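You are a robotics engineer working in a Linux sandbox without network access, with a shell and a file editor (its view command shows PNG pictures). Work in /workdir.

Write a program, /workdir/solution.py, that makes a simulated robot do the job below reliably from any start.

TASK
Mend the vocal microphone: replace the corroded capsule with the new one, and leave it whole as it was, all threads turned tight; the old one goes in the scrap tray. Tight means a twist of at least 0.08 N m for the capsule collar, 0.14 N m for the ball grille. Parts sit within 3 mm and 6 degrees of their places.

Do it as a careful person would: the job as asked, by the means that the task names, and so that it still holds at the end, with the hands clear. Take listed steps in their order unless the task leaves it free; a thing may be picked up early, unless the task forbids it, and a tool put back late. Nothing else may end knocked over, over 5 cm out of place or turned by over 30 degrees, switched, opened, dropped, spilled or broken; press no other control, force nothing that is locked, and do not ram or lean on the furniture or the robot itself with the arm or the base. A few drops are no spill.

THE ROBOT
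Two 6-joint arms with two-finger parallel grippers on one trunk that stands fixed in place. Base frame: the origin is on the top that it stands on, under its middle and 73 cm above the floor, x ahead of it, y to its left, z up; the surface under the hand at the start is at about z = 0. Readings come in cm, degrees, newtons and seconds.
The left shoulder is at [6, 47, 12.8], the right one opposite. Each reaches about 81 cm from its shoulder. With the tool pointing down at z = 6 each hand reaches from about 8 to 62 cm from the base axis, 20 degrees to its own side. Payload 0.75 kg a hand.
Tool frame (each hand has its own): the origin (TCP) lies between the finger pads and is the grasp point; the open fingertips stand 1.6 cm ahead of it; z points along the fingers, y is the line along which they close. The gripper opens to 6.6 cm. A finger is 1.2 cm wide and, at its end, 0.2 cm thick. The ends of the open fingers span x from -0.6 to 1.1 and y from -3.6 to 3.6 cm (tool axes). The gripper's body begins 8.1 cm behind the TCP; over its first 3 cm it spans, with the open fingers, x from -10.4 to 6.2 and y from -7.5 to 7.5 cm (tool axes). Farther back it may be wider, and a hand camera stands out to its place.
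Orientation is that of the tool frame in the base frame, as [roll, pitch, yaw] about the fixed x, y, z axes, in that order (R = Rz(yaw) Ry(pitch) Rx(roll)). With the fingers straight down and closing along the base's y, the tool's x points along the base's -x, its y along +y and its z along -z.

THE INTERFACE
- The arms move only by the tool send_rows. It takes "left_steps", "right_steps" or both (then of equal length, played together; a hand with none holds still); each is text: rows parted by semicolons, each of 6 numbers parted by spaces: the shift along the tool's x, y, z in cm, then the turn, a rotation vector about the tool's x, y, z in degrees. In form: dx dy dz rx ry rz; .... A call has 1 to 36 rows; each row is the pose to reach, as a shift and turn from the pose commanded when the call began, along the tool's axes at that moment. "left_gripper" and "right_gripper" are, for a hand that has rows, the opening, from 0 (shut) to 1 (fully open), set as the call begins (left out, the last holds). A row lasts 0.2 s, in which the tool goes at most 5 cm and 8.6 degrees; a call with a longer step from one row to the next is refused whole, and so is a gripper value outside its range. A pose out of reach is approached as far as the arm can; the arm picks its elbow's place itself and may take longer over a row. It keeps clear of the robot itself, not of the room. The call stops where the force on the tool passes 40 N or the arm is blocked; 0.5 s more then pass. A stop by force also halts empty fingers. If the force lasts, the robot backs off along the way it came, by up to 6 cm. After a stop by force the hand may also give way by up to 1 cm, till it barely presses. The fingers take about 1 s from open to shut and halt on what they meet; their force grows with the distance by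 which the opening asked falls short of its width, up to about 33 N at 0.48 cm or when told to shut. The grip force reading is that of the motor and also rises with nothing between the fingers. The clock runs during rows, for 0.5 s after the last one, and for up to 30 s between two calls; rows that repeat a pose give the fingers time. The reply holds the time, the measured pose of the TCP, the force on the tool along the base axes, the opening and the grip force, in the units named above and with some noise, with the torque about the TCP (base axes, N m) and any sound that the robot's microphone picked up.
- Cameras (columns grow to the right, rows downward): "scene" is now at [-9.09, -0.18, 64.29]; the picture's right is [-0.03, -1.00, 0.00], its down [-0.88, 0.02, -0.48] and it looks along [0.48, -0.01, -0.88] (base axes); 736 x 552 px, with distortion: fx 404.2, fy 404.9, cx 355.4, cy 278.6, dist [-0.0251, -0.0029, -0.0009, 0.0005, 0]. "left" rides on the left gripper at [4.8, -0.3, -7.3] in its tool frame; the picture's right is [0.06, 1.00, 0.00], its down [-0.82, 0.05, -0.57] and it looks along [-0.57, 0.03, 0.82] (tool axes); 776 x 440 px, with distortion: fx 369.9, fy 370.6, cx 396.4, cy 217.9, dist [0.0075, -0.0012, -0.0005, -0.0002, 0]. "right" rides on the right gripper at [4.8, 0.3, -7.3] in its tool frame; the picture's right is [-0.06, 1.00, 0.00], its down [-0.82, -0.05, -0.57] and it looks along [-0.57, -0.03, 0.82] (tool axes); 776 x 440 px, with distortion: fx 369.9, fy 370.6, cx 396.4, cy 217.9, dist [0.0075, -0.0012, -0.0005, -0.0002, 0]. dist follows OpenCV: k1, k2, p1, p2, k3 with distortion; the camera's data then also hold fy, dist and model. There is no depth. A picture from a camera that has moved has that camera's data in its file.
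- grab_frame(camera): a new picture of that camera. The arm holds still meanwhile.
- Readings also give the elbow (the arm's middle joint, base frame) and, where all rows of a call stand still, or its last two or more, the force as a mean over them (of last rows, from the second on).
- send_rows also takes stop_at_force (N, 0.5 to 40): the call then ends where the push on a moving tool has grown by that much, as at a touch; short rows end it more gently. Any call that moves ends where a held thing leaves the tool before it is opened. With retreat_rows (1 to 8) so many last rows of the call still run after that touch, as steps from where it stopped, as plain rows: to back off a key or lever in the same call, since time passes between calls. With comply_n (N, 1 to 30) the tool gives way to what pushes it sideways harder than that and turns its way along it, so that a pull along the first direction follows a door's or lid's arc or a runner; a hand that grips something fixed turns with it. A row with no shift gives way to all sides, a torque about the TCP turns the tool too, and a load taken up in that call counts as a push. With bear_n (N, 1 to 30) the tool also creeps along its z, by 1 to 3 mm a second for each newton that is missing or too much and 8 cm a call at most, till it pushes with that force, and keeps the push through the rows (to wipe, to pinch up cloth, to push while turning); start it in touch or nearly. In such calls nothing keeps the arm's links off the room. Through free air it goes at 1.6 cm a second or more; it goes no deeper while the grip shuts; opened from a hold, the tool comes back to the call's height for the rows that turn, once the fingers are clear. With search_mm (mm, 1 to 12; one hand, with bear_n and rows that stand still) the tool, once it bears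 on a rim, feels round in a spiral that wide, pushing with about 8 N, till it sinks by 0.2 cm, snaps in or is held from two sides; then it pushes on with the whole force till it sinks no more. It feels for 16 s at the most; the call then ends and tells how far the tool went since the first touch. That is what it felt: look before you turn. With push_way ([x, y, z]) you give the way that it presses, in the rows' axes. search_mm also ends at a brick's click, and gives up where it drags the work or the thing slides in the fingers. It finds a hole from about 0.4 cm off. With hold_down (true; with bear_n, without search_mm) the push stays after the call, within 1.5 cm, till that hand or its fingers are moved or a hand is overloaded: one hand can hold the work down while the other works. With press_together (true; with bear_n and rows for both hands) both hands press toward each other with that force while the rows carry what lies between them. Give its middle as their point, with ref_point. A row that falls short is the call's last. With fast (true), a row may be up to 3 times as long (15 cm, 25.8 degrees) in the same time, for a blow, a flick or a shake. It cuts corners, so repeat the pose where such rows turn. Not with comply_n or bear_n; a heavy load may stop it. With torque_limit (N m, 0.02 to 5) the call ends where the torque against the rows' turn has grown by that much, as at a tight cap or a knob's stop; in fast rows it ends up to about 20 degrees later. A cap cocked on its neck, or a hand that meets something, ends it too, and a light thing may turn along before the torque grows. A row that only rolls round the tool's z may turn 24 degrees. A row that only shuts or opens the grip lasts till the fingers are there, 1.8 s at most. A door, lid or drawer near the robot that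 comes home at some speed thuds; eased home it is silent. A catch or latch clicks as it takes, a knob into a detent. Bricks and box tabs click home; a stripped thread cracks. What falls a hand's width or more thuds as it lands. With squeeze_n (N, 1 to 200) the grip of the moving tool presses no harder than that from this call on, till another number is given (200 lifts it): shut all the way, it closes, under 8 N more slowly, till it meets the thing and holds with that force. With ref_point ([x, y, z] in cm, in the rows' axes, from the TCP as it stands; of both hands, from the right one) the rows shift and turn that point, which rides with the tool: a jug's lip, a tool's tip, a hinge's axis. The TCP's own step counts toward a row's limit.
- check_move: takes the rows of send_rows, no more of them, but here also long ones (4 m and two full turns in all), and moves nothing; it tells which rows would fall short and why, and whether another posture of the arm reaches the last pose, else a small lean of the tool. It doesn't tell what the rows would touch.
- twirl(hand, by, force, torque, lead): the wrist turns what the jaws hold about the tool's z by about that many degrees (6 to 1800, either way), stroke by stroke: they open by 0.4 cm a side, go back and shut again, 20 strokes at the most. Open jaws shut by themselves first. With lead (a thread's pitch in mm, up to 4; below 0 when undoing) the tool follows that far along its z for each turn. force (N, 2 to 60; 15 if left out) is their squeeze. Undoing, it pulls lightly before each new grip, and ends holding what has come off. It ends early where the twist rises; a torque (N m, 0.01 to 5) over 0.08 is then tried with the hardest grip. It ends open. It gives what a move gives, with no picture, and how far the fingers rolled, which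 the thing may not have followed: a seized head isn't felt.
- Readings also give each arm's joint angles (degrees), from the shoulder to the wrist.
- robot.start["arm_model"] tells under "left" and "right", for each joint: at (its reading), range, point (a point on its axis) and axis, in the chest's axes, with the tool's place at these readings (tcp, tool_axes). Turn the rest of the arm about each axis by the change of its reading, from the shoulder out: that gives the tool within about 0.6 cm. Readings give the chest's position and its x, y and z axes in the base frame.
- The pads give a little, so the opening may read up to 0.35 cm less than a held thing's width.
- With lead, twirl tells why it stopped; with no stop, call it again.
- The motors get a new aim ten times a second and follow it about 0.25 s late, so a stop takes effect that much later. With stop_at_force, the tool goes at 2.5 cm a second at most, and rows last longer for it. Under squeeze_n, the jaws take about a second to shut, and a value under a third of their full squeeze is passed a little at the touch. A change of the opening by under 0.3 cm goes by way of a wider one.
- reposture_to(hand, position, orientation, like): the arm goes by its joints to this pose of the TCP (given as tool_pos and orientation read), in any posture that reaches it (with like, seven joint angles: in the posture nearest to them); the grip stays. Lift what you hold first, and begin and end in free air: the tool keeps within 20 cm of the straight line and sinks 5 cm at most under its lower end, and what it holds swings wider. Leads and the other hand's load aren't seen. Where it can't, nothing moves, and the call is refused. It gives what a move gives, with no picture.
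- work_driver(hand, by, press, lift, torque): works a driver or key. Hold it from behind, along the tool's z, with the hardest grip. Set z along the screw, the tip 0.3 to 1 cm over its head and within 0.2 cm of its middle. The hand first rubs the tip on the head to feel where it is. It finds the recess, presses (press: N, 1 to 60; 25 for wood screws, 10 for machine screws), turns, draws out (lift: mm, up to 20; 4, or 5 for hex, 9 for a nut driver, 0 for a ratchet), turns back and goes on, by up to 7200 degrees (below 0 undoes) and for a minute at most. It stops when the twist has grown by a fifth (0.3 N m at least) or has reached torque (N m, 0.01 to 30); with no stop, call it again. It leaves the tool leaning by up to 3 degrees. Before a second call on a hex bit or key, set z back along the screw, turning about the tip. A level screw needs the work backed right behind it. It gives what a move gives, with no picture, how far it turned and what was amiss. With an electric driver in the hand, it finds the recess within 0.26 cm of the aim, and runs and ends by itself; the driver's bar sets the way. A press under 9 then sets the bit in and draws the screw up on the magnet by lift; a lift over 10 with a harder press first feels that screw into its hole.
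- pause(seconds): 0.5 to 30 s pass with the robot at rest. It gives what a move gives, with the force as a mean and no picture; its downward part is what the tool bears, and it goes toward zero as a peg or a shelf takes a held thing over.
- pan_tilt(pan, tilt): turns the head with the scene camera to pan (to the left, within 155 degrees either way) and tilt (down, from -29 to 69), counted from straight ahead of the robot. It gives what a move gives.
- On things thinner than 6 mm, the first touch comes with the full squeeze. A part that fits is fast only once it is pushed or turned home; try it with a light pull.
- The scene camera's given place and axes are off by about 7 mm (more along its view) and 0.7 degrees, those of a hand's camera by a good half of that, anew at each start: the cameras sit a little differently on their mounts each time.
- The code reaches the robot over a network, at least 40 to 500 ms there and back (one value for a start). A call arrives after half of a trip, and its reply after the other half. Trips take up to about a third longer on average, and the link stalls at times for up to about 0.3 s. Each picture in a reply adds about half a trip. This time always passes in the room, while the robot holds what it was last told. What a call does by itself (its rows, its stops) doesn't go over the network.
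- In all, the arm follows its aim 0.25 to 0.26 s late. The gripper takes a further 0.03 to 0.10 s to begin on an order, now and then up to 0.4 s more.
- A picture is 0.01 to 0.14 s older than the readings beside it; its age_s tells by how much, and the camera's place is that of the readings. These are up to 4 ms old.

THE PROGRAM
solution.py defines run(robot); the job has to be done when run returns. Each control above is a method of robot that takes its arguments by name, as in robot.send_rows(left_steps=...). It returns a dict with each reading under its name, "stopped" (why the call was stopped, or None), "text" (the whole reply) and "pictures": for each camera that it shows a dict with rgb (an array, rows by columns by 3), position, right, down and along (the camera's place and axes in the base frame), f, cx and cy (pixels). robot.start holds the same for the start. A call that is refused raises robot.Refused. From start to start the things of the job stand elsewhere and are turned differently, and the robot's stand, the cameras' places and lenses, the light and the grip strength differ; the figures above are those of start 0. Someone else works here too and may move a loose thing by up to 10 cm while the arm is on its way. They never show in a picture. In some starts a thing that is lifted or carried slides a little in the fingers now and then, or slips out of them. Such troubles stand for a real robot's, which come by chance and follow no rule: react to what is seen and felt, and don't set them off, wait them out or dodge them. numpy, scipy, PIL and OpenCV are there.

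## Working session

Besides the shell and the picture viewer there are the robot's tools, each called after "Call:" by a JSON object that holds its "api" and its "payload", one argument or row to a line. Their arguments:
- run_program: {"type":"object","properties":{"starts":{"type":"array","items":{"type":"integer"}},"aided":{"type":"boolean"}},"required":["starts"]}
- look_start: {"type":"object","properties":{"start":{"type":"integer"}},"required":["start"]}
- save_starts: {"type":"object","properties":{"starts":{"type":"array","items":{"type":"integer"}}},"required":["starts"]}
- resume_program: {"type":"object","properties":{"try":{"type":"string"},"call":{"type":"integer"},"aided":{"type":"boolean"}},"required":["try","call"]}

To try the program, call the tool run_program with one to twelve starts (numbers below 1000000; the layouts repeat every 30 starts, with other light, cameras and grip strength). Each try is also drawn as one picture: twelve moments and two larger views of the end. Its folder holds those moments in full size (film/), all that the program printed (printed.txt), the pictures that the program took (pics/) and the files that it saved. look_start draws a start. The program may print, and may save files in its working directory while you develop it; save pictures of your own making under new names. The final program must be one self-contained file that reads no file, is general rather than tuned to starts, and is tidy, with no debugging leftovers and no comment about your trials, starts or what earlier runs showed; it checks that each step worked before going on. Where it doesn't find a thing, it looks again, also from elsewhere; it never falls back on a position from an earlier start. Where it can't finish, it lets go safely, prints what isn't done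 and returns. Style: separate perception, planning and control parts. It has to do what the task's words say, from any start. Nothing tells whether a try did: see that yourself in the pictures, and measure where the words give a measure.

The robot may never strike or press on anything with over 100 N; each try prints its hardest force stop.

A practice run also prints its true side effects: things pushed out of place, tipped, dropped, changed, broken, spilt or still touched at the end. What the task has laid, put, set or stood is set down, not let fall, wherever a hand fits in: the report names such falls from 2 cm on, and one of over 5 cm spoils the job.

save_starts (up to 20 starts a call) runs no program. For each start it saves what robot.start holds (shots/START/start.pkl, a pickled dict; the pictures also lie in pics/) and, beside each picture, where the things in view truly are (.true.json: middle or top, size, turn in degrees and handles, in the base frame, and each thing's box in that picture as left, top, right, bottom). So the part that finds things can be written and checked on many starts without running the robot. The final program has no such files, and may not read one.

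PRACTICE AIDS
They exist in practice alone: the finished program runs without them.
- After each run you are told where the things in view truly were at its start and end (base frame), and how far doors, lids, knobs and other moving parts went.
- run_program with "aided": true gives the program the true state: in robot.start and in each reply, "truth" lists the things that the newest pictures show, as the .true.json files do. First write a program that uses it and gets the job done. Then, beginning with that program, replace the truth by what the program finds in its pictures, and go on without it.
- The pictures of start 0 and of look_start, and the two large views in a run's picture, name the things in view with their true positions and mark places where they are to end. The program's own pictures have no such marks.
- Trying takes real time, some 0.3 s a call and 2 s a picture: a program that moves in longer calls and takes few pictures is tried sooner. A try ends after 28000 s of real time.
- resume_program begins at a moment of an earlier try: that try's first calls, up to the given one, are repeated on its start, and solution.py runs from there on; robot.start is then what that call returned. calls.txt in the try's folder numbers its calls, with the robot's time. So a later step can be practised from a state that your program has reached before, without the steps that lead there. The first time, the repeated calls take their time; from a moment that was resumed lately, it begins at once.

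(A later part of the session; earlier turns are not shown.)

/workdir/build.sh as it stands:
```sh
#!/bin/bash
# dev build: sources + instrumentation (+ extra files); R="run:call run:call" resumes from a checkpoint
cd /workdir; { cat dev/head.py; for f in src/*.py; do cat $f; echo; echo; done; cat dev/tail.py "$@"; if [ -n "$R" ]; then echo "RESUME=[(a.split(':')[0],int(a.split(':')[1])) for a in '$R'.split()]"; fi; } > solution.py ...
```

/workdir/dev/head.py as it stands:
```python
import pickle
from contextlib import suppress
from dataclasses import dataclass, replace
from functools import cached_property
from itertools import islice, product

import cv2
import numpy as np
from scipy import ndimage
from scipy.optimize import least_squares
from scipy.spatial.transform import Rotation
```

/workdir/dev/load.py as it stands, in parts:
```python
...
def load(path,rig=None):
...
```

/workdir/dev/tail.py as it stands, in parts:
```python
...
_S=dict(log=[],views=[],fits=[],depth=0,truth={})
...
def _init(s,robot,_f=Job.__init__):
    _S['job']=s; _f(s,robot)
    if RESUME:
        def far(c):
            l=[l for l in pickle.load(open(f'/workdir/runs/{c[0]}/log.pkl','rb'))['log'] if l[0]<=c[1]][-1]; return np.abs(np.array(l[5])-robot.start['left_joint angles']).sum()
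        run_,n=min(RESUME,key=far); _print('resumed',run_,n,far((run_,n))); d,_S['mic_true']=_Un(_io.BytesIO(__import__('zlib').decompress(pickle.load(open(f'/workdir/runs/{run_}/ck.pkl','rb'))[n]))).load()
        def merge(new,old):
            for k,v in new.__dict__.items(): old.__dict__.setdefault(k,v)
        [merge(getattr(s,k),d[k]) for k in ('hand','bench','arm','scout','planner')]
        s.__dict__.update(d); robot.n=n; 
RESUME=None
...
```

```bash
cd /workdir && cat src/d1_bench.py src/d2_planner.py
```

```text
# ======================================================================
# Planning: what is where
# ======================================================================

class Bench:
    """What the robot knows of the things on the table."""

    # The robot's own camera pole and the foot of its arm: x, y, radius, top.
    POLE, FOOT = (0.0, 0.0, 3.0, 70.0), (6.0, 47.0, 9.0, 26.0)

    def __init__(self):
        self.mic = self.tray = self.relief = self.field = None
        self.lumps = []  # where the capsule stand, or something else of its size, is in the way
        self.stack = [OLD, COLLAR, FILTER, GRILLE]
        self.places = {}  # roughly where each loose part is
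        self.poses = {}  # exactly, where that is known

    def on_mic(self, height, heading=0.0):
        return upright(*self.mic, height, heading)

    def over_mic(self, place):
        return np.linalg.norm(place[:2] - self.mic) < 3

    def in_tray(self, place):
        return cv2.pointPolygonTest(self.tray.astype(np.float32), tuple(map(float, place)), True) > 0.5

    def put(self, part, pose):
        self.take(part)
        self.places[part], self.poses[part] = part.waist_at(pose)[:2], pose

    def lose(self, part, place):
        self.take(part)
        self.places[part] = np.array(place[:2])

    def take(self, part):
        self.stack = [other for other in self.stack if other is not part]
        self.places.pop(part, None)
        self.poses.pop(part, None)

    def set_relief(self, heights):
        self.relief = heights
        self.field = ndimage.distance_transform_edt(heights[::2, ::2, None] <= np.arange(40)) * 2 * Mapper.CELL - 0.5

    def shapes(self, without=None):
        """The shapes and poses of the handle and of what is on it."""
        return [(HANDLE, self.on_mic(0))] + [(part.shape, self.on_mic(part.home))
                                             for part in self.stack if part is not without]

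    def posts(self, without=None):
        """Upright cylinders (x, y, radius, top) that enclose the things that are known."""
        posts = [self.POLE, self.FOOT] + [(*self.mic, *ring) for ring in HOLDER]
        posts += [(*self.mic, part.shape.radius, part.home + part.shape.height) for part in self.stack if part is not without]
        for part, place in self.places.items():
            if part is without:
                continue
            pose, size = self.poses.get(part), max(part.shape.height, 2 * part.shape.radius)
            if pose is None:
                posts.append((*place, 0.7 * size, size + (part.entry if self.over_mic(place) else 1)))
            elif tilt_of(pose) < 20:
                posts.append((*place, part.shape.radius, pose[2, 3] + part.shape.height))
            else:
                posts.append((*place, 0.7 * size, part.waist_at(pose)[2] + size / 2))
        posts += [(*place, *STAND) for place in self.lumps]
        if self.tray is not None:
            rim = np.linspace(self.tray, np.roll(self.tray, 1, axis=0), 8, endpoint=False).reshape(-1, 2)
            posts += [(*point, 0.5, TRAY_RIM) for point in rim]
        return np.array(posts)

    def distances(self, points, posts, leeway=0.0):
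        """How far each point is from the table and from all that stands on it; low things count as smaller by leeway."""
        aside = np.linalg.norm(points[:, None, :2] - posts[:, :2], axis=-1) - posts[:, 2]
        above = points[:, 2:] - posts[:, 3]
        apart = np.where((aside > 0) & (above > 0), np.hypot(aside, above), np.maximum(aside, above))
        nearest = apart.min(1)
        if self.field is not None:
            cells = (points - [*Mapper.GRID[0, 0], 0]) / (2 * Mapper.CELL)
            nearest = np.minimum(nearest, ndimage.map_coordinates(self.field, cells.T, order=1, mode="nearest"))
        return np.minimum(nearest + leeway * (points[:, 2] < 6), points[:, 2])

    def free_places(self, without):
        """Places on the bare table, the roomiest and handiest first."""
        cells = Mapper.GRID[::2, ::2].reshape(-1, 2)
        posts = self.posts(without)
        room = (np.linalg.norm(cells[:, None] - posts[:, :2], axis=-1) - posts[:, 2]).min(1)
        room = np.minimum(room, self.field[..., 0].ravel() - 1)
        room = np.minimum(room, np.linalg.norm(cells - self.POLE[:2], axis=1) - 12)
        if self.tray is not None:
            room[np.linalg.norm(cells - self.tray.mean(0), axis=1) < 7] = 0
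        away = np.linalg.norm(cells - self.mic, axis=1)
        room = np.minimum(room, away - HOLDER_FOOT)
        merit = np.minimum(room, 6.5) - 0.1 * np.abs(away - 13) - 0.15 * np.maximum(self.mic[1] - cells[:, 1], 0)
        places = []
        for i in np.argsort(-merit)[:600]:
            if room[i] > 3 and all(np.linalg.norm(cells[i] - other) > 3 for other in places):
                places.append(cells[i])
        return places


@dataclass
class Load:
    """A part in the fingers, its pose in the tool's frame, and whether the last picture bore that out."""
    part: Part
    hold: np.ndarray
    seen: bool = False

    MOST_SLANT = 75

    @property
    def slant(self):
        return angle_between(self.hold[:3, 2], -UP)

    @property
    def fit_to_mount(self):
        return self.seen and self.slant < self.MOST_SLANT

    @property
    def points(self):
        ring = np.array([(1, 0), (0, 1), (-1, 0), (0, -1)])
        return apply(self.hold, [(*(way * r), z) for r, z in self.part.shape.corners[::2] for way in ring])
# ======================================================================
# Planning: grasps, views and ways
# ======================================================================

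def box_points(low, high):
    """Points over the faces of a box, about 2 cm apart."""
    points = np.array(list(product(*(np.linspace(a, b, int(np.ceil((b - a) / 2.2)) + 1) for a, b in zip(low, high)))))
    return points[((points == low) | (points == high)).any(1)]


def finger_points(opening):
    sections = np.concatenate([np.linspace(a, b, 6, endpoint=False) for a, b in zip(FINGER, FINGER[1:])])
    return np.array([(x, side * (opening / 2 + y), z) for z, back, front, thick in sections
                     for x in (back, front) for y in (0, thick) for side in (-1, 1)])


def opening_for(part):
    return min(part.width + 1.8, FULL_OPENING)


class Planner:
    """Chooses poses that the arm reaches with the hand clear of everything, and ways between them."""

    BODY = np.concatenate([box_points(*box) for box in HAND_BOXES])
    HEADINGS = range(-180, 180, 15)
    STANDOFF = 6.0
    STROKE = 180.0
    OPEN_AIR = (18.0, 22.0)

    def __init__(self, rig, bench):
        self.rig, self.bench = rig, bench
        self.chosen, self.shunned = None, []

    def shun(self):
        """Makes poses like the one chosen last dearer, because it didn't work."""
        if self.chosen is not None:
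            self.shunned.append(self.chosen)

    def _shunning(self, pose):
        gaps = np.array([difference(pose, other) for other in self.shunned]).reshape(-1, 2, 3)
        return 30 * (np.linalg.norm(gaps, axis=2) < (3, 25)).all(1).sum()

    def posture(self, pose, seed=None):
        """Joint angles, well within their ranges, that reach a pose; or None."""
        chain = self.rig.chain
        if seed is None:
            seed = np.array([-bearing(pose[:3, 3] - 15 * pose[:3, 2] - chain.points[0]), 10, 70, 0, 90, 0])
            seed += chain.roll * bearing(self.rig.tool(seed)[:3, :3].T @ pose[:3, 0])
        joints = self.rig.joints_for(pose, seed)
        if joints is None or (joints < chain.limits[:, 0] + 4).any() or (joints > chain.limits[:, 1] - 4).any():
            return None
        return joints if joints[4] > 12 and 26 < joints[2] < 160 else None

    def _gaps(self, joints, tips, posts, leeway=0.0):
        """The least distances that the fingers, and the rest of the hand and forearm, keep."""
        tool, axes, _ = self.rig.chain.links(joints + self.rig.offsets)
        forearm = self.bench.distances(np.linspace(axes[2], axes[4], 8), posts).min() - 4
        body = self.bench.distances(apply(tool, self.BODY), posts).min()
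        return self.bench.distances(apply(tool, tips), posts, leeway).min(), min(body, forearm)

    def _charge(self, poses, tips, posts, finger_room, leeway):
        """The charge on a series of poses for lack of room and for a stretched arm; infinite if it can't be done."""
        room, elbow, joints = 1.0, 50.0, None
        for pose in poses:
            joints = self.posture(pose, joints)
            if joints is None:
                return np.inf
            fingers, body = self._gaps(joints, tips, posts, leeway)
            room, elbow = min(room, fingers / finger_room, body / 2.0), min(elbow, joints[2])
        return 60 * (1 - room) + 50 - elbow if room > 0.1 else np.inf

    def _choose(self, options, opening, without=None, finger_room=0.25, leeway=0.0):
        """Of options (cost, poses, result), the result that is cheapest with all charges."""
        tips, posts = finger_points(opening), self.bench.posts(without)
        best, least = None, np.inf
        for cost, poses, result in sorted(options, key=lambda option: option[0]):
            if cost >= least:
                break
            cost += self._charge(poses, tips, posts, finger_room, leeway) + self._shunning(poses[0])
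            if cost < least:
                best, least, self.chosen = result, cost, poses[0]
        return best

    def _turning(self, pose):
        """A small charge for poses that turn the wrist far from the middle of its range."""
        middle = bearing(pose[:3, 3] - self.rig.chain.points[0])
        return 0.04 * abs(wrapped(bearing(pose[:3, 1]) - 90 - middle))

    @staticmethod
    def grip_on(part, pose, axes, depth):
        """The tool's pose with the part's waist between the pads, and the load that this gives."""
        tool = frame(part.waist_at(pose) - axes @ (PAD_MIDDLE, 0, depth), axes)
        way = axes.T @ pose[:3, 2]
        turned = rotation((0, np.degrees(np.arctan2(-way[0], -way[2])), 0)) @ FINGERS_DOWN
        return tool, Load(part, frame((PAD_MIDDLE, 0, depth), turned) @ frame(-UP * part.waist))

    def _grasps(self, part, pose):
        """Options for the tool's axes and the depth of a grasp; the more nearly along the part's axis, the cheaper."""
        for heading in (*self.HEADINGS, bearing(pose[:3, 2]), bearing(-pose[:3, 2])):
            askew = abs(90 - angle_between(tool_axes(heading)[:, 1], pose[:3, 2]))
            if askew > 14:
                continue
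            for lean, depth in product(range(-48, 49, 6), {part.depth, max(part.depth, 1.0), 1.2}):
                axes = tool_axes(heading, lean)
                tool, load = self.grip_on(part, pose, axes, depth)
                poses = [tool, tool @ frame(-UP * self.STANDOFF), shifted(tool, UP * 4)]
                yield load.slant + 2 * askew + 25 * (depth - part.depth) + self._turning(tool), poses, (axes, depth)

    def grasp(self, part, pose):
        """The tool's axes, the depth and the opening for taking a part. In a cramped place the fingers open less,
        and at last feel their way in between it and its neighbours."""
        options = list(self._grasps(part, pose))
        for opening, leeway in ((opening_for(part), 0), *product([part.width + 1.0], (0, 1, 2.5))):
            grasp = self._choose(options, opening, part, leeway=leeway)
            if grasp is not None:
                return *grasp, opening
        return None

    def fitting(self, load):
        """The heading at which the load can be lowered onto the microphone."""
        options = []
        for heading in self.HEADINGS:
            seated = self.bench.on_mic(load.part.seat, heading) @ inverse(load.hold)
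            poses = [seated, shifted(seated, UP * (load.part.entry + 2 - load.part.seat)), seated @ frame(-UP * self.STANDOFF)]
            options.append((self._turning(seated), poses, heading))
        return self._choose(options, opening_for(load.part))

    def _layings(self, load, place, floor, tilts):
        """Options for the load's pose as it is set down; tilts maps those at which it may rest to their costs."""
        tips = finger_points(opening_for(load.part))
        for heading, tilt in product(self.HEADINGS, tilts):
            pose = load.part.resting(place, floor, heading, tilt)
            tool = pose @ inverse(load.hold)
            lean = angle_between(tool[:3, 2], -UP)
            fall = max(floor + 0.25 - apply(tool, tips)[:, 2].min(), 0)
            if lean < 60 and fall < 1.2:
                poses = [shifted(tool, UP * fall), shifted(tool, UP * 5), tool @ frame(-UP * self.STANDOFF)]
                yield tilts[tilt] + 0.3 * lean + 20 * fall + self._turning(tool), poses, pose

    def scrapping(self, load):
        """The pose at which to lay the load in the tray."""
        tilts = {tilt: 0.2 * abs(tilt) for tilt in range(-180, 180, 10)}
        return self._choose(self._layings(load, self.bench.tray.mean(0), TRAY_FLOOR, tilts), opening_for(load.part))

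    def parking(self, load):
        """The pose, on a free place and as upright as can be, at which to set the load down."""
        part, places = load.part, self.bench.free_places(load.part)
        for tilts, place in product(({0: 0}, {part.lying[0]: 0, -part.lying[0]: 0}, {180: 0}), places[:12]):
            options = [(cost + self._next_slant(part, pose), poses, pose)
                       for cost, poses, pose in self._layings(load, place, 0.0, tilts)]
            pose = self._choose(options, opening_for(part))
            if pose is not None:
                return pose
        return None

    def _next_slant(self, part, pose):
        """How far the fingers will have to lean from the axis of a part that is laid on its side."""
        if abs(pose[2, 2]) > 0.8:
            return 0.0
        grasp = self._choose(self._grasps(part, pose), opening_for(part))
        slant = np.inf if grasp is None else angle_between(grasp[0][:, 2], -pose[:3, 2])
        return slant if slant < Load.MOST_SLANT - 8 else np.inf

    def screwing(self, part, foot, heading):
        """The tool's pose for rolling a part on the microphone. The pads reach only just past the axis of the roll."""
        return self.bench.on_mic(foot + part.waist + part.depth, heading) @ frame(axes=FINGERS_DOWN) @ frame((-0.1, 0, 0))

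    def stroke(self, part):
        """The heading at which a tightening stroke begins."""
        options = [(self._turning(self.screwing(part, part.home, heading - self.STROKE / 2)),
                    [self.screwing(part, part.home, heading - turn) for turn in np.linspace(0, self.STROKE, 10)], heading)
                   for heading in self.HEADINGS]
        return self._choose(options, opening_for(part), part)

    def viewpoint(self, point, distance, earlier=(), without=None):
        """A pose from which the camera sees a point, from another side than the earlier poses do."""
        posts, options = self.bench.posts(without), []
        sight = self.rig.mount[:3, :3] @ unit((0, -0.12, 1))
        for heading, lean in product(self.HEADINGS, (0, 12, -12, 24)):
            axes = tool_axes(heading, lean)
            line = point - np.outer(np.arange(4.0, distance), axes @ sight)
            tool = frame(point - axes @ (distance * sight + self.rig.mount[:3, 3]), axes)
            alike = sum(np.exp(-(angle_between(axes @ sight, other[:3, :3] @ sight) / 25) ** 2) for other in earlier)
            hidden = max(0.0, 1.5 - self.bench.distances(line, posts).min())
            options.append((0.3 * abs(lean) + self._turning(tool) + 40 * alike + 25 * hidden, [tool, shifted(tool, -UP)], tool))
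        return self._choose(options, FULL_OPENING, finger_room=2.0)

    def way(self, start, pose, opening, load=None):
        """Joint angles to pass through, from start to a pose; None if there is no clear way."""
        goal = self.posture(pose)
        if goal is None:
            return None
        tips, posts = finger_points(opening), self.bench.posts()
        if load:
            tips = np.r_[tips, load.points]
        ends = [min(self._gaps(joints, tips, posts)) for joints in (start, goal)]
        best, most = None, -0.5
        for way in self._ways(start, goal):
            spare = np.inf
            for joints in (q for a, b in zip(way, way[1:])
                           for q in np.linspace(a, b, int(np.abs((b - a) * [2, 2, 2, 1, 1, 0.5]).max() / 4) + 2)):
                wanted = min(2.0, *(gap + 0.05 * np.abs(joints - end).max() for gap, end in zip(ends, (start, goal))))
                gap = min(self._gaps(joints, tips, posts))
                spare = min(spare, (gap - wanted) * (0.4 if gap > 1 else 1))
                if spare < most:
                    break
            if spare > -0.1:
                return way[1:]
            if spare > most:
                best, most = way[1:], spare
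        return best

    def _ways(self, start, goal):
        """Ways up, over and down, the plainest first; the last turn the wrist in open air."""
        for detour, height, level in product((False, True), (0, 8, 12, 16, 20, 23, 25, 27), (False, True)):
            up, down = ([end, *self._climb(end, height, level)] for end in (start, goal))
            if not detour:
                yield up + down[::-1]
            elif (middle := self.posture(frame((*self.OPEN_AIR, max(height, 12)), FINGERS_DOWN))) is not None:
                yield up + [np.r_[middle[:5], end[5]] for end in (start, goal)] + down[::-1]

    def _climb(self, joints, height, level):
        """Postures that take the hand up to a height, as straight as its reach allows, and, if asked, point it down there."""
        tool, steps = self.rig.tool(joints), []
        inward = unit((self.rig.chain.points[0] - tool[:3, 3]) * (1, 1, 0))
        poses = [shifted(tool, UP * rise) for rise in np.arange(height - tool[2, 3], 0.5, -5)[::-1]]
        if level:
            poses.append(frame((*tool[:2, 3], max(height, tool[2, 3])), tool_axes(bearing(tool[:3, 1]) - 90)))
        for pose in poses:
            postures = (self.posture(shifted(pose, inward * way), joints) for way in (0, 2, 5, 9))
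            steps += islice((found for found in postures if found is not None), 1)
        return steps
```

```bash
cd /workdir && cat src/c1_views.py src/c2_fit.py src/c3_calibration.py src/c4_maps.py src/c5_finding.py; cat dev/drops.py
```

```text
# ======================================================================
# Perception: pictures and self-calibration
# ======================================================================

class Rig:
    """Where the hand and its camera truly are for given joint readings."""

    def __init__(self, start):
        self.chain = Chain(start, "left")
        self.given_mount = inverse(read_pose(start)) @ self.camera_frame(start["pictures"]["left"])
        self.set_errors(np.zeros(11))

    @staticmethod
    def camera_frame(picture):
        axes = np.array([picture["right"], picture["down"], picture["along"]], float).T
        return frame(picture["position"], Rotation.from_matrix(axes).as_matrix())

    def set_errors(self, errors):
        """The offsets of all joints but the first, then the camera's shift and turn on its mount."""
        self.errors = np.array(errors)
        self.offsets = np.r_[0.0, errors[:5]]
        self.mount = self.given_mount @ nudge(errors[5:])

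    def tool(self, joints):
        return self.chain.forward(joints + self.offsets)

    def joints_for(self, pose, seed):
        q = self.chain.solve(pose, seed + self.offsets)
        return None if q is None else q - self.offsets


def sample(image, pixels):
    """Values of an image at pixels; 0 outside it."""
    if not pixels.size:
        return np.zeros(pixels.shape[:-1] + image.shape[2:])
    grid = np.clip(pixels, -9, 9999).astype(np.float32).reshape(len(pixels), -1, 2)
    return cv2.remap(image, grid, None, cv2.INTER_LINEAR).reshape(pixels.shape[:-1] + image.shape[2:])


class View:
    """A picture of the hand camera, freed of distortion, and the place from which it was taken."""

    def __init__(self, picture, rig, joints, width):
        self.rig, self.width = rig, width
        self.focal = np.array([picture["f"], picture.get("fy", picture["f"])], float)
        self.centre = np.array([picture["cx"], picture["cy"]], float)
        K = np.array([[self.focal[0], 0, self.centre[0]], [0, self.focal[1], self.centre[1]], [0, 0, 1]])
        self.size = picture["rgb"].shape[1::-1]
        maps = cv2.initUndistortRectifyMap(K, np.array(picture.get("dist", [0.0] * 5), float), None, K,
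                                           self.size, cv2.CV_32FC1)
        self.rgb = cv2.remap(picture["rgb"], *maps, cv2.INTER_CUBIC, borderMode=cv2.BORDER_REPLICATE)
        exact = rig.chain.solve(rig.camera_frame(picture) @ inverse(rig.given_mount), joints)
        self.joints = joints if exact is None else exact
        self._offsets = self._tool = None

    @property
    def tool(self):
        if self._offsets is not self.rig.offsets:
            self._offsets, self._tool = self.rig.offsets, self.rig.tool(self.joints)
        return self._tool

    @property
    def pose(self):
        return self.tool @ self.rig.mount

    def pixels(self, local):
        """Pixels of points given in the camera's frame."""
        return local[..., :2] / np.maximum(local[..., 2:], 0.1) * self.focal + self.centre

    def project(self, points):
        return self.pixels(apply(inverse(self.pose), points))

    def rays(self, pixels):
        """Directions in the camera's frame."""
        flat = (np.asarray(pixels, float) - self.centre) / self.focal
        return unit(np.concatenate([flat, np.ones_like(flat[..., :1])], axis=-1))

    def shows(self, pixels, margin=0):
        return ((pixels >= margin) & (pixels < np.array(self.size) - 1 - margin)).all(-1)

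    @cached_property
    def clear(self):
        """1 where the fingers don't cover the picture."""
        mask = np.ones(self.size[::-1], np.uint8)
        for side in (-1, 1):
            corners = [(x, side * (self.width / 2 + y), z) for z, back, front, thick in FINGER[:2]
                       for x in (back, front) for y in (0, thick)]
            pixels = self.pixels(apply(inverse(self.rig.mount), corners))
            pixels = np.r_[pixels, [(self.centre[0] + side * 3 * self.size[0], 2 * self.size[1])]]
            cv2.fillConvexPoly(mask, cv2.convexHull(pixels.astype(np.int32)), 0)
        mask[[0, -1]] = mask[:, [0, -1]] = 0
        return cv2.erode(mask, np.ones((11, 11), np.uint8)).astype(np.float32)

    @cached_property
    def hues(self):
        """The logarithms of red over green, of blue over green and of green."""
        red, green, blue = cv2.split(np.log(cv2.GaussianBlur(self.rgb.astype(np.float32), (0, 0), 1.2) + 6))
        return cv2.merge([red - green, blue - green, green])

    @cached_property
    def slopes(self):
        """Products of the colour's slopes (xx, xy, yy), with 1 for the faintest edge that counts."""
        picture = cv2.GaussianBlur(self.rgb.astype(np.float32), (0, 0), 0.8)
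        dx, dy = (cv2.Sobel(picture, cv2.CV_32F, i, 1 - i) / 8 for i in (1, 0))
        level = 0.025 * (cv2.GaussianBlur(picture.mean(2), (0, 0), 6) + 30)
        return np.dstack([(a * b).mean(2) / level ** 2 for a, b in ((dx, dx), (dx, dy), (dy, dy))])

    @cached_property
    def grain(self):
        """The edges' direction, as a doubled angle, smeared over a few pixels."""
        xx, xy, yy = np.moveaxis(self.slopes, -1, 0)
        return cv2.GaussianBlur(np.dstack([xx - yy, 2 * xy]) / (xx + yy + 2)[..., None], (0, 0), 1.3)

    @cached_property
    def features(self):
        grey = cv2.cvtColor(self.rgb, cv2.COLOR_RGB2GRAY)
        mask = cv2.erode(self.clear.astype(np.uint8), np.ones((15, 15), np.uint8))
        sift = cv2.SIFT_create(1500, contrastThreshold=0.008, enable_precise_upscale=True)
        keys, marks = sift.detectAndCompute(grey, mask)
        small = [i for i, key in enumerate(keys) if key.size < 10]
        if not small:
            return np.zeros((0, 3)), np.zeros((0, 128))
        return self.rays([keys[i].pt for i in small]), np.sqrt(marks[small] / marks[small].sum(1, keepdims=True))
# ======================================================================
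# Perception: fitting shapes to edges
# ======================================================================

class Outline:
    """The edges that a shape at a pose would show in a view, as points in the shape's frame."""

    def __init__(self, view, shape, pose, others=(), step=3.0):
        self.view = view
        eye = view.pose[:3, 3]
        local_eye = apply(inverse(pose), eye)
        distance = np.linalg.norm(local_eye - UP * shape.height * 0.7)
        points, ways = shape.edges(local_eye, step * distance / view.focal[0])
        world = apply(pose, points)
        pixels = view.project(world)
        between_fingers = np.abs(apply(inverse(view.tool), world)[:, 1]) < view.width / 2 + 0.1
        seen = (sample(view.clear, pixels) > 0.5) | (between_fingers & view.shows(pixels, 6))
        seen &= apply(inverse(view.pose), world)[:, 2] > 1
        for other, place in others:
            seen &= ~other.hides(apply(inverse(place), world), apply(inverse(place), eye))
        self.points, self.ways, self.pixels = points[seen], ways[seen], pixels[seen]
        along = unit(view.project(apply(pose, self.points + 0.01 * self.ways)) - self.pixels)
        self.normals = along[:, ::-1] * [1, -1]

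    def scores(self, poses):
        """For many poses at once: how well the picture's edges run along the outline."""
        local = inverse(self.view.pose) @ poses
        pixels, ahead = (self.view.pixels(points @ local[:, :3, :3].transpose(0, 2, 1) + local[:, None, :3, 3])
                         for points in (self.points, self.points + 0.01 * self.ways))
        along = unit(ahead - pixels)
        grain = sample(self.view.grain, pixels)
        return (grain[..., 0] * (along[..., 1] ** 2 - along[..., 0] ** 2)
                - grain[..., 1] * 2 * along[..., 0] * along[..., 1]).sum(1)

    def snap(self, window):
        """Moves each point's pixel to the best edge across it; tells the share that lay on an edge."""
        offsets = np.arange(-window - 0.5, window + 0.6, 0.5)
        normals = self.normals[:, None]
        xx, xy, yy = np.moveaxis(sample(self.view.slopes, self.pixels[:, None] + normals * offsets[:, None]), -1, 0)
        across = (xx - yy) * (normals[..., 0] ** 2 - normals[..., 1] ** 2) + 4 * xy * normals[..., 0] * normals[..., 1]
        strength = np.sqrt(np.maximum(across, 0))
        left, middle, right = strength[:, :-2], strength[:, 1:-1], strength[:, 2:]
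        peaks = (middle > left) & (middle >= right) & (across[:, 1:-1] > 0.6 * (xx + yy)[:, 1:-1])
        merit = peaks * middle / (middle + 2) * np.exp(-(offsets[1:-1] / window) ** 2)
        at = np.arange(len(merit)), merit.argmax(1)
        shift = offsets[1:-1][at[1]] + 0.25 * (right - left)[at] / np.maximum((2 * middle - left - right)[at], 1e-6)
        self.weights = peaks[at] * middle[at] ** 2 / (middle[at] ** 2 + 1)
        shift = np.where(self.weights > 0, shift, 0)
        self.targets = self.pixels + self.normals * shift[:, None]
        return self.weights * np.exp(-(shift / 1.3) ** 2)

    def misses(self, pose):
        return self.weights * ((self.view.project(apply(pose, self.points)) - self.targets) * self.normals).sum(1)


def robust(misses):
    return np.sign(misses) * np.sqrt(np.log1p(misses ** 2))


def search_pose(shape, pose, views, spread, others=(), count=3):
    """The few best poses within spread (shifts and turns in the shape's frame, about its middle)."""
    outlines = [Outline(view, shape, pose, others, step=6.0) for view in views]
    total = max(sum(len(outline.points) for outline in outlines), 1)
    chance = np.random.default_rng(0)
    steps, scale = chance.uniform(-1, 1, (2500, 6)), 0.15
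    for _ in range(4):
        poses = stepped(shape, pose, steps * spread)
        scores = sum(outline.scores(poses) for outline in outlines if len(outline.points)) / total
        order = np.argsort(0.05 * (steps ** 2).mean(1) - scores)
        best = steps[order[:40]]
        steps = np.r_[best, np.repeat(best, 25, axis=0) + chance.normal(0, scale, (1000, 6))]
        scale *= 0.55
    found = []
    for i in order[:40]:
        if all(np.abs(poses[i] - other).max() > 0.12 for other in found):
            found.append(poses[i])
    return found[:count]


def stepped(shape, pose, steps):
    """Poses that follow from steps of a shape about its middle."""
    steps = np.atleast_2d(steps)
    moves = np.tile(np.eye(4), (len(steps), 1, 1))
    moves[:, :3, :3] = Rotation.from_rotvec(steps[:, 3:], degrees=True).as_matrix()
    middle = UP * shape.height / 2
    moves[:, :3, 3] = steps[:, :3] + middle - moves[:, :3, :3] @ middle
    return pose @ moves


def refine_pose(shape, pose, views, spread, others=(), windows=(4, 3, 2, 1.5)):
    """The pose that fits the edges best, and the share of its outline that the pictures bear out."""
    free, steps = np.flatnonzero(spread), np.zeros(6)
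    spread = np.array(spread, float)

    def placed(values):
        steps[free] = values * spread[free]
        return stepped(shape, pose, steps)[0]

    def residuals(values):
        here = placed(values)
        return np.r_[robust(np.concatenate([outline.misses(here) for outline in outlines]) / 0.7), 4 * values]

    values = np.zeros(len(free))
    for window in (*windows, None):
        outlines = [Outline(view, shape, placed(values), others) for view in views]
        outlines = [outline for outline in outlines if len(outline.points) > 5]
        if not outlines:
            return pose, 0.0
        support = np.concatenate([outline.snap(window or 2) for outline in outlines])
        if window:
            values = least_squares(residuals, values, max_nfev=8).x
    return placed(values), float(support.sum() / max(len(support), 40))


def fit_pose(shape, pose, views, spread, others=()):
    """Searches widely, then refines; returns the best pose and its support."""
    seeds = search_pose(shape, pose, views, spread, others)
    return max((refine_pose(shape, seed, views, spread, others) for seed in seeds), key=lambda fit: fit[1])
# ======================================================================
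# Perception: self-calibration
# ======================================================================

def match_features(a, b):
    """The rays of the features that two views share, judged by their looks alone."""
    (rays_a, marks_a), (rays_b, marks_b) = a.features, b.features
    if min(len(rays_a), len(rays_b)) < 2:
        return np.zeros((0, 2, 3))
    distance = np.sqrt(np.maximum(2 - 2 * marks_a @ marks_b.T, 0))
    other = distance.argmin(1)
    best, second = np.partition(distance, 1, axis=1)[:, :2].T
    good = (best < 0.8 * second) & (distance.argmin(0)[other] == np.arange(len(other)))
    return np.stack([rays_a[good], rays_b[other[good]]], axis=1)


class Calibration:
    """Finds the joints' offsets and the camera's place on the hand, so that the views agree."""

    SPREAD = np.array([1.5, 1.5, 3.0, 3.0, 3.0] + [0.5] * 3 + [0.5] * 3)

    def __init__(self, rig):
        self.rig, self.views = rig, []
        self.rays, self.owners = np.zeros((0, 2, 3)), np.zeros((0, 2), int)

    def add(self, views):
        for view in views:
            for number, other in enumerate(self.views):
                rays = match_features(view, other)
                self.rays = np.r_[self.rays, rays]
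                self.owners = np.r_[self.owners, np.tile([len(self.views), number], (len(rays), 1))]
            self.views.append(view)

    def _gaps(self, pairs=slice(None)):
        """By how many pixels the two lines of sight to each feature miss each other."""
        poses = np.array([view.pose for view in self.views])[self.owners[pairs]]
        ways = np.einsum("nkij,nkj->nki", poses[..., :3, :3], self.rays[pairs])
        normals = np.cross((poses[:, 1] - poses[:, 0])[:, None, :3, 3], ways)
        return self.views[0].focal[0] * (normals[:, 0] * ways[:, 1]).sum(1) / np.sqrt((normals ** 2).sum((1, 2)) + 1e-9)

    def _adjust(self, tolerance, misses=lambda place: [], place=()):
        pairs = np.abs(self._gaps()) < 5 * tolerance

        def residuals(values):
            self.rig.set_errors(values[:11])
            return np.r_[robust(self._gaps(pairs) / tolerance), misses(values[11:]), values[:11] / self.SPREAD]

        values = least_squares(residuals, np.r_[self.rig.errors, place], max_nfev=10).x
        self.rig.set_errors(values[:11])
        return values[11:]

    def by_features(self):
        for tolerance in (15, 5, 2, 0.7):
            self._adjust(tolerance)

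    def by_edges(self, place):
        """Adds the edges of the whole microphone, whose place it returns."""
        for window in (8, 5, 3, 2, 1.5):
            handle, grille = upright(*place), upright(*place, GRILLE.home)
            handles = [Outline(view, HANDLE, handle, [(GRILLE.shape, grille)]) for view in self.views]
            grilles = [Outline(view, GRILLE.shape, grille, [(HANDLE, handle)]) for view in self.views]
            for outline in handles + grilles:
                outline.snap(window)

            def misses(at):
                return 0.5 * robust(np.concatenate(
                    [outline.misses(upright(*at)) for outline in handles]
                    + [outline.misses(upright(*at, GRILLE.home)) for outline in grilles]) / (0.35 * window))

            place = self._adjust(max(0.25 * window, 0.6), misses, place)
        return place
# ======================================================================
# Perception: colours and maps of the table
# ======================================================================

class Mapper:
    """Lays what many views show over a grid on the table. Colours count relative to the table's own."""

    CELL = 0.5
    GRID = np.stack(np.meshgrid(np.arange(-14, 54, CELL), np.arange(-42, 54, CELL), indexing="ij"), axis=-1)
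    COLOURS = {
        "wood": ((-0.09, -0.35, -1.1), (0.2, 0.13, 2)),
        "hole": ((-0.1, -0.6, -9), (0.5, 0.3, -0.9)),
        "slate": ((-0.6, 0.42, -9), (-0.28, 0.75, 0.1)),
        "blue": ((-1.5, 0.72, -9), (-0.3, 2.0, 2)),
        "red": ((0.45, -0.1, -9), (2.5, 0.7, 2)),
        "yellow": ((-0.3, -3.0, -9), (0.25, -0.6, 2)),
        "brown": ((0.13, -0.4, -9), (0.45, 0.1, 0)),
        "grey": ((-0.32, 0.16, -1.2), (-0.07, 0.55, 2)),
    }

    def __init__(self, views):
        hues = np.concatenate([view.hues[view.clear > 0][::40] for view in views])
        bright = hues[hues[:, 2] > np.percentile(hues[:, 2], 25)]
        self.wood = np.median(bright[bright[:, 1] < np.percentile(bright[:, 1], 70)], axis=0)

    def mask(self, view, colour):
        low, high = self.COLOURS[colour] + self.wood.astype(float)
        return (cv2.inRange(view.hues, low, high) > 0) * view.clear

    def _votes(self, views, masks, height):
        points = np.dstack([self.GRID, np.full(self.GRID.shape[:2], height)])
        return sum(sample(mask, view.project(points)) for view, mask in zip(views, masks))

    def share(self, views, colour, height):
        """For each cell, the share of the views that show a colour at that height over it."""
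        hits = self._votes(views, [self.mask(view, colour) for view in views], height)
        return hits / (self._votes(views, [view.clear for view in views], height) + 1.0)

    def spots(self, views, colour, radius, height, allowed=True, count=3):
        """The best places for a patch of a colour, each with how well it stands out from its surroundings."""
        share = self.share(views, colour, height)
        inner, outer = (ndimage.gaussian_filter(share, size * radius / self.CELL) for size in (0.6, 1.6))
        merit = (inner - outer) * allowed
        peaks = np.argwhere((merit == ndimage.maximum_filter(merit, int(4 * radius / self.CELL) | 1)) & (merit > 0.02))
        found = [(self.GRID[tuple(peak)], float(merit[tuple(peak)])) for peak in peaks]
        return sorted(found, key=lambda spot: -spot[1])[:count]

    def relief(self, views):
        """For each cell, the least height at which two views see past it to the bare table."""
        masks = [cv2.erode(self.mask(view, "wood"), np.ones((3, 3), np.uint8)) for view in views]
        heights = np.full(self.GRID.shape[:2], 28.0)
        for height in range(26, -1, -2):
            heights[self._votes(views, masks, height) > 1.5] = height
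        # Things hide the table behind them too, so they count as rising with the distance from their edge.
        inward = ndimage.distance_transform_edt(heights > 0) * self.CELL
        return ndimage.grey_opening(np.minimum(heights, 7 + 1.5 * inward), 3)

    def tray(self, views):
        """The four corners of the scrap tray, or None if the views don't show all of it."""
        red = np.minimum(self.share(views, "red", 0.2), self.share(views, "red", TRAY_RIM)) > 0.4
        labels, count = ndimage.label(ndimage.binary_closing(red, iterations=2))
        if not count:
            return None
        cells = self.GRID[labels == 1 + np.bincount(labels.ravel())[1:].argmax()]
        box = cv2.minAreaRect(cells.astype(np.float32))
        return cv2.boxPoints(box).astype(float) if 7 < min(box[1]) and max(box[1]) < 12 else None

    def holds(self, views, tray):
        """Whether something the size of a capsule lies in the tray."""
        inner = tray.mean(0) + 0.75 * (tray - tray.mean(0))
        inside = np.zeros(self.GRID.shape[:2], np.uint8)
        cv2.fillConvexPoly(inside, np.round((inner - self.GRID[0, 0]) / self.CELL).astype(np.int32)[:, ::-1], 1)
        return ((self.share(views, "red", TRAY_FLOOR + 1) < 0.3) * inside).sum() * self.CELL ** 2 > 1.0

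    @classmethod
    def near(cls, place, radius):
        return np.linalg.norm(cls.GRID - place[:2], axis=-1) < radius
# ======================================================================
# Perception: finding the parts
# ======================================================================

# The share of its outline that the pictures must bear out for a thing to count as seen.
SEEN, PLAINLY_SEEN = 0.35, 0.55


def find_microphone(mapper, views):
    """Where the whole microphone stands, or None."""
    fits = [fit_pose(GRILLE.shape, upright(*spot, GRILLE.home), views, (4, 4, 0.8, 0, 0, 0))
            for spot, _ in mapper.spots(views, "slate", 3.5, 1.5)]
    pose, support = max(fits, key=lambda fit: fit[1], default=(None, 0))
    return pose[:2, 3] if support > SEEN - 0.1 else None


def find_resting(part, place, views, others):
    """The pose and support of a part that rests near a place in any way, on the table or on something low."""
    guesses = [(part.resting(place, 1.0, 0, tilt), (1.6, 1.6, 1.7, 0, 0, 0)) for tilt in (0, 180)]
    guesses += [(part.resting(place, 0.3, heading, tilt), (0.9, 1.4, 1.4, 16, 14, 0))
                for heading, tilt in product(range(0, 360, 30), part.lying)]
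    seeds = [(seed, spread) for pose, spread in guesses for seed in search_pose(part.shape, pose, views, spread, others, 2)]
    rough = sorted((refine_pose(part.shape, seed, views, spread, others, (4, 2))[::-1] + (spread,) for seed, spread in seeds),
                   key=lambda fit: -fit[0])
    return max((refine_pose(part.shape, pose, views, spread, others) for _, pose, spread in rough[:4]), key=lambda fit: fit[1])


def find_again(part, pose, views, others):
    """The pose and support of a part that should still be about where it was."""
    spread = (0.1, 0.9, 0.9, 8, 2, 0) if abs(pose[2, 2]) < 0.8 else (0.9, 0.9, 0.06, 0, 0, 0)
    return fit_pose(part.shape, pose, views, spread, others)


def find_on_microphone(part, views, others, place):
    """The pose and support of a part that sits on the microphone, or has stuck on its way down."""
    fits = [fit_pose(part.shape, upright(*place, part.seat), views, (0.06, 0.06, 0.4, 3, 3, 0), others)]
    if fits[0][1] < PLAINLY_SEEN:
        fits += [fit_pose(part.shape, upright(*place, height), views, (0.5, 0.5, 0.6, 18, 18, 0), others)
                 for height in np.arange(part.entry + 0.2, part.seat, -0.9)]
    return max(((pose, support * (pose[2, 3] > part.home - 0.22)) for pose, support in fits), key=lambda fit: fit[1])


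def find_handle(place, view, others):
    """The place of the microphone's axis, corrected by as much as one view shows beyond doubt."""
    pose, support = fit_pose(HANDLE, upright(*place), [view], (0.4, 0.4, 0, 0, 0, 0), others)
    gap = pose[:2, 3] - place
    return place + unit(gap) * max(np.linalg.norm(gap) - 0.05, 0) * (support > SEEN)


def find_held(load, view):
    """The pose in the tool's frame, and the support, of a part in the fingers."""
    best = None, 0.0
    for spread in ((0.6, 0.25, 0.6, 2, 10, 0), (1.2, 0.25, 1.4, 3, 45, 0)):
        if best[1] < PLAINLY_SEEN:
            best = max(fit_pose(load.part.shape, view.tool @ load.hold, [view], spread), best, key=lambda fit: fit[1])
    return inverse(view.tool) @ best[0], best[1]

# ---- practice only: let go of the load on purpose, to exercise the recovery
_D=dict(rng=None,done=set())
def _drop(hand,where):
    if not hand.load: return
    if _D['rng'] is None:
        _D['rng']=np.random.default_rng(int(_S['rec'].start['pictures']['left']['rgb'].sum()))
        keys=[(p,w,ph) for p in ('grille','filter','collar') for w in ('raised','mid') for ph in (0,1)]+[('corroded','raised',0),('corroded','mid',0),('new','raised',1),('new','mid',1)]+[(p,'over',1) for p in ('new','collar','filter','grille')]
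        _D['plan']=PLAN or [keys[i] for i in _D['rng'].choice(len(keys),5,replace=False)]; print('PLAN',_D['plan'])
    key=(_fmt(hand.load.part),where,int(_S['job'].scrapped))
    if key in _D['plan'] and key not in _D['done']:
        _D['done'].add(key); a=hand.arm; a.grip(hand.load.part.width+0.8); a.grip(0); print('DROP',key,a.pose[:3,3]); raise Setback('dropped on purpose')
PLAN=None
def _raise(s,_f=Hand.raise_load): _f(s); _drop(s,'raised')
Hand.raise_load=_raise
def _go(s,pose,_f=Hand.go):
    if s.load and pose is not None and (w:=s.way_to(pose)) is not None and 'plan' in _D and (k:=(_fmt(s.load.part),'mid',int(_S['job'].scrapped))) in _D['plan'] and k not in _D['done']:
        w=[s.arm.joints]+w; i=int(np.argmax([np.abs(a-b)[:3].max() for a,b in zip(w,w[1:])])); u=_D['rng'].uniform(.3,.7); s.arm.travel(w[1:i+1]+[w[i]*u+w[i+1]*(1-u)]); _drop(s,'mid')
    _f(s,pose)
    if s.load and s.bench.over_mic(pose[:3,3]): _drop(s,'over')
Hand.go=_go
```

```bash
cd /workdir && cat runs/033_start2/printed.txt | tail -20; python3 - <<'E'
import re
s=open('dev/tail.py').read()
s=s.replace("""    _S['job']=s; _f(s,robot)
    if RESUME:""","""    _S['job']=s
    if RESUME and 'left' not in robot.start.get('pictures',{}):
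        st=pickle.load(open(f'/workdir/runs/{RESUME[0][0]}/log.pkl','rb'))['start']; robot.start={**st,**robot.start,'pictures':{'left':{**st['pictures']['left'],'rgb':np.zeros((2,2,3))}}}
    _f(s,robot)
    if RESUME:""")
open('dev/tail.py','w').write(s)
E
R="032_start2:852 032_start7:647" ./build.sh; tail -2 solution.py
```

```text
  File "solution.py", line 1936, in _init
    _S['job']=s; _f(s,robot)
                 ~~^^^^^^^^^
  File "solution.py", line 1659, in __init__
    self.arm, self.bench = Arm(robot, Rig(robot.start)), Bench()
                                      ~~~^^^^^^^^^^^^^
  File "solution.py", line 284, in __init__
    self.given_mount = inverse(read_pose(start)) @ self.camera_frame(start["pictures"]["left"])
                                                                     ~~~~~~~~~~~~~~~~~^^^^^^^^
KeyError: 'left'

Traceback (most recent call last):
  File "solution.py", line 1951, in run
    J=_S['job']; print('END real %.0fs cpu %.0fs'%(_time.time()-t,_time.process_time()),[_fmt(p) for p in J.bench.stack],J.scrapped)
                                                                                                          ^^^^^^^
AttributeError: 'Job' object has no attribute 'bench'
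    pickle.dump(dict(start=st,log=_S['log'],views=_S['views'],fits=_S['fits'],errors=J.arm.rig.errors,mic=J.bench.mic,relief=J.bench.relief,tray=J.bench.tray,wood=J.scout.mapper and J.scout.mapper.wood),open('log.pkl','wb'))
RESUME=[(a.split(':')[0],int(a.split(':')[1])) for a in '032_start2:852 032_start7:647'.split()]
```

Call:
{"api": "resume_program", "payload": {
  "try": "032_start2",
  "call": 852,
  "aided": true
}}

```text
start 2: the program crashed; ended at 1632 s after 147 calls; force stops 0; side effects: none; picture: runs/037_start2/film.png
truly, at the start (base frame, cm): new capsule middle [27.3, 12.2, 2.0], turned 9.0 degrees; ball grille middle [19.8, 0.0, 15.1], turned -90.0 degrees; scrap tray top [17.7, -14.0, 0.4], turned -90.0 degrees; extra long block middle [40.8, -35.5, 5.3], turned -91.0 degrees; diffuser leaflet middle [56.7, -52.0, 13.3], turned -90.0 degrees; microphone leaflet middle [41.1, -2.4, 13.3], turned -91.0 degrees; capsule stand middle [16.8, 13.0, 1.3], turned -90.0 degrees; short block middle [32.8, -35.5, 1.5], turned -91.0 degrees; diffuser frame middle [27.3, -52.0, 1.6], turned -90.0 degrees; long block middle [24.8, -35.5, 4.0], turned -83.0 degrees; extra long block middle [32.8, -27.5, 5.3], turned -85.0 degrees; short block middle [40.8, -27.5, 1.5], turned -94.0 degrees; long block middle [24.8, -27.5, 4.0], turned -94.0 degrees; medium block middle [24.8, -68.5, 2.8], turned -99.0 degrees; short block middle [16.8, -35.5, 1.5], turned -83.0 degrees; scrap tray middle [17.7, -14.0, 1.4], turned -90.0 degrees
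truly, at the end (base frame, cm): ball grille middle [19.8, 0.0, 15.1], turned -39.0 degrees; corroded capsule middle [17.0, -11.6, 1.4], turned 18.0 degrees; scrap tray top [17.8, -14.1, 0.4], turned -90.0 degrees; capsule stand middle [16.8, 13.0, 1.3], turned -90.0 degrees; extra long block middle [40.8, -35.5, 5.3], turned -91.0 degrees; diffuser leaflet middle [56.7, -52.0, 13.3], turned -90.0 degrees; short block middle [32.8, -35.5, 1.5], turned -91.0 degrees; diffuser frame middle [27.3, -52.0, 1.6], turned -90.0 degrees; long block middle [24.8, -35.5, 4.0], turned -83.0 degrees; extra long block middle [32.8, -27.5, 5.3], turned -85.0 degrees; short block middle [40.8, -27.5, 1.5], turned -94.0 degrees; long block middle [24.8, -27.5, 4.0], turned -94.0 degrees; medium block middle [24.8, -68.5, 2.8], turned -99.0 degrees; short block middle [16.8, -35.5, 1.5], turned -83.0 degrees; microphone leaflet middle [41.1, -2.4, 13.3], turned -91.0 degrees; medium block middle [16.8, -27.5, 2.8], turned -88.0 degrees
resumed 032_start2 852 0.0
999 The microphone is mended and the corroded capsule is in the scrap tray.
999 END real 210s cpu 31s ['new', 'collar', 'filter', 'grille'] True
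Traceback (most recent call last):
  File "solution.py", line 1956, in run
    st={k:v for k,v in robot.start.items() if k!='pictures'}; st['pictures']={'left':{**robot.start['pictures']['left'],'rgb':None}}
                                                                                        ~~~~~~~~~~~~~~~~~~~~~~~^^^^^^^^
KeyError: 'left'
```

Call:
{"api": "resume_program", "payload": {
  "try": "032_start7",
  "call": 647,
  "aided": true
}}

```text
start 7: the program crashed; ended at 4509 s after 2646 calls; force stops 0; side effects: none; picture: runs/038_start7/film.png
truly, at the start (base frame, cm): new capsule middle [12.6, 16.5, 2.0], turned 77.0 degrees; ball grille middle [19.8, 0.0, 15.1], turned -90.0 degrees; scrap tray top [24.0, -10.9, 0.4], turned -54.0 degrees; extra long block middle [40.8, -35.5, 5.3], turned -91.0 degrees; diffuser leaflet middle [56.7, -52.0, 13.3], turned -90.0 degrees; short block middle [32.8, -35.5, 1.5], turned -91.0 degrees; diffuser frame middle [27.3, -52.0, 1.6], turned -90.0 degrees; long block middle [24.8, -35.5, 4.0], turned -83.0 degrees; extra long block middle [32.8, -27.5, 5.3], turned -85.0 degrees; microphone leaflet middle [49.1, 1.5, 13.3], turned -92.0 degrees; capsule stand middle [16.8, 13.0, 1.3], turned -90.0 degrees; short block middle [40.8, -27.5, 1.5], turned -94.0 degrees; long block middle [24.8, -27.5, 4.0], turned -94.0 degrees; short block middle [16.8, -35.5, 1.5], turned -83.0 degrees; medium block middle [16.8, -27.5, 2.8], turned -88.0 degrees; scrap tray middle [24.0, -10.9, 1.4], turned -54.0 degrees
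truly, at the end (base frame, cm): pop filter middle [24.4, 5.1, 1.4], turned 94.0 degrees; new capsule middle [19.8, 0.0, 14.5], turned 158.0 degrees; capsule collar middle [32.2, -2.5, 0.7], turned -107.0 degrees; ball grille middle [30.5, 15.2, 2.9], turned 18.0 degrees; corroded capsule middle [23.4, -7.9, 1.4], turned 159.0 degrees; scrap tray top [24.0, -11.0, 0.4], turned -54.0 degrees; capsule stand middle [16.7, 13.2, 1.3], turned -89.0 degrees; extra long block middle [40.8, -35.5, 5.3], turned -91.0 degrees; diffuser leaflet middle [56.7, -52.0, 13.3], turned -90.0 degrees; short block middle [32.8, -35.5, 1.5], turned -91.0 degrees; diffuser frame middle [27.3, -52.0, 1.6], turned -90.0 degrees; long block middle [24.8, -35.5, 4.0], turned -83.0 degrees; extra long block middle [32.8, -27.5, 5.3], turned -85.0 degrees; short block middle [40.8, -27.5, 1.5], turned -94.0 degrees; long block middle [24.8, -27.5, 4.0], turned -94.0 degrees; short block middle [16.8, -35.5, 1.5], turned -83.0 degrees
resumed 032_start7 647 0.0
3293 Not done: the capsule collar isn't fitted; the pop filter isn't fitted; the ball grille isn't fitted
3293 END real 3510s cpu 685s ['new'] True
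Traceback (most recent call last):
  File "solution.py", line 1956, in run
    st={k:v for k,v in robot.start.items() if k!='pictures'}; st['pictures']={'left':{**robot.start['pictures']['left'],'rgb':None}}
                                                                                        ~~~~~~~~~~~~~~~~~~~~~~~^^^^^^^^
KeyError: 'left'
```

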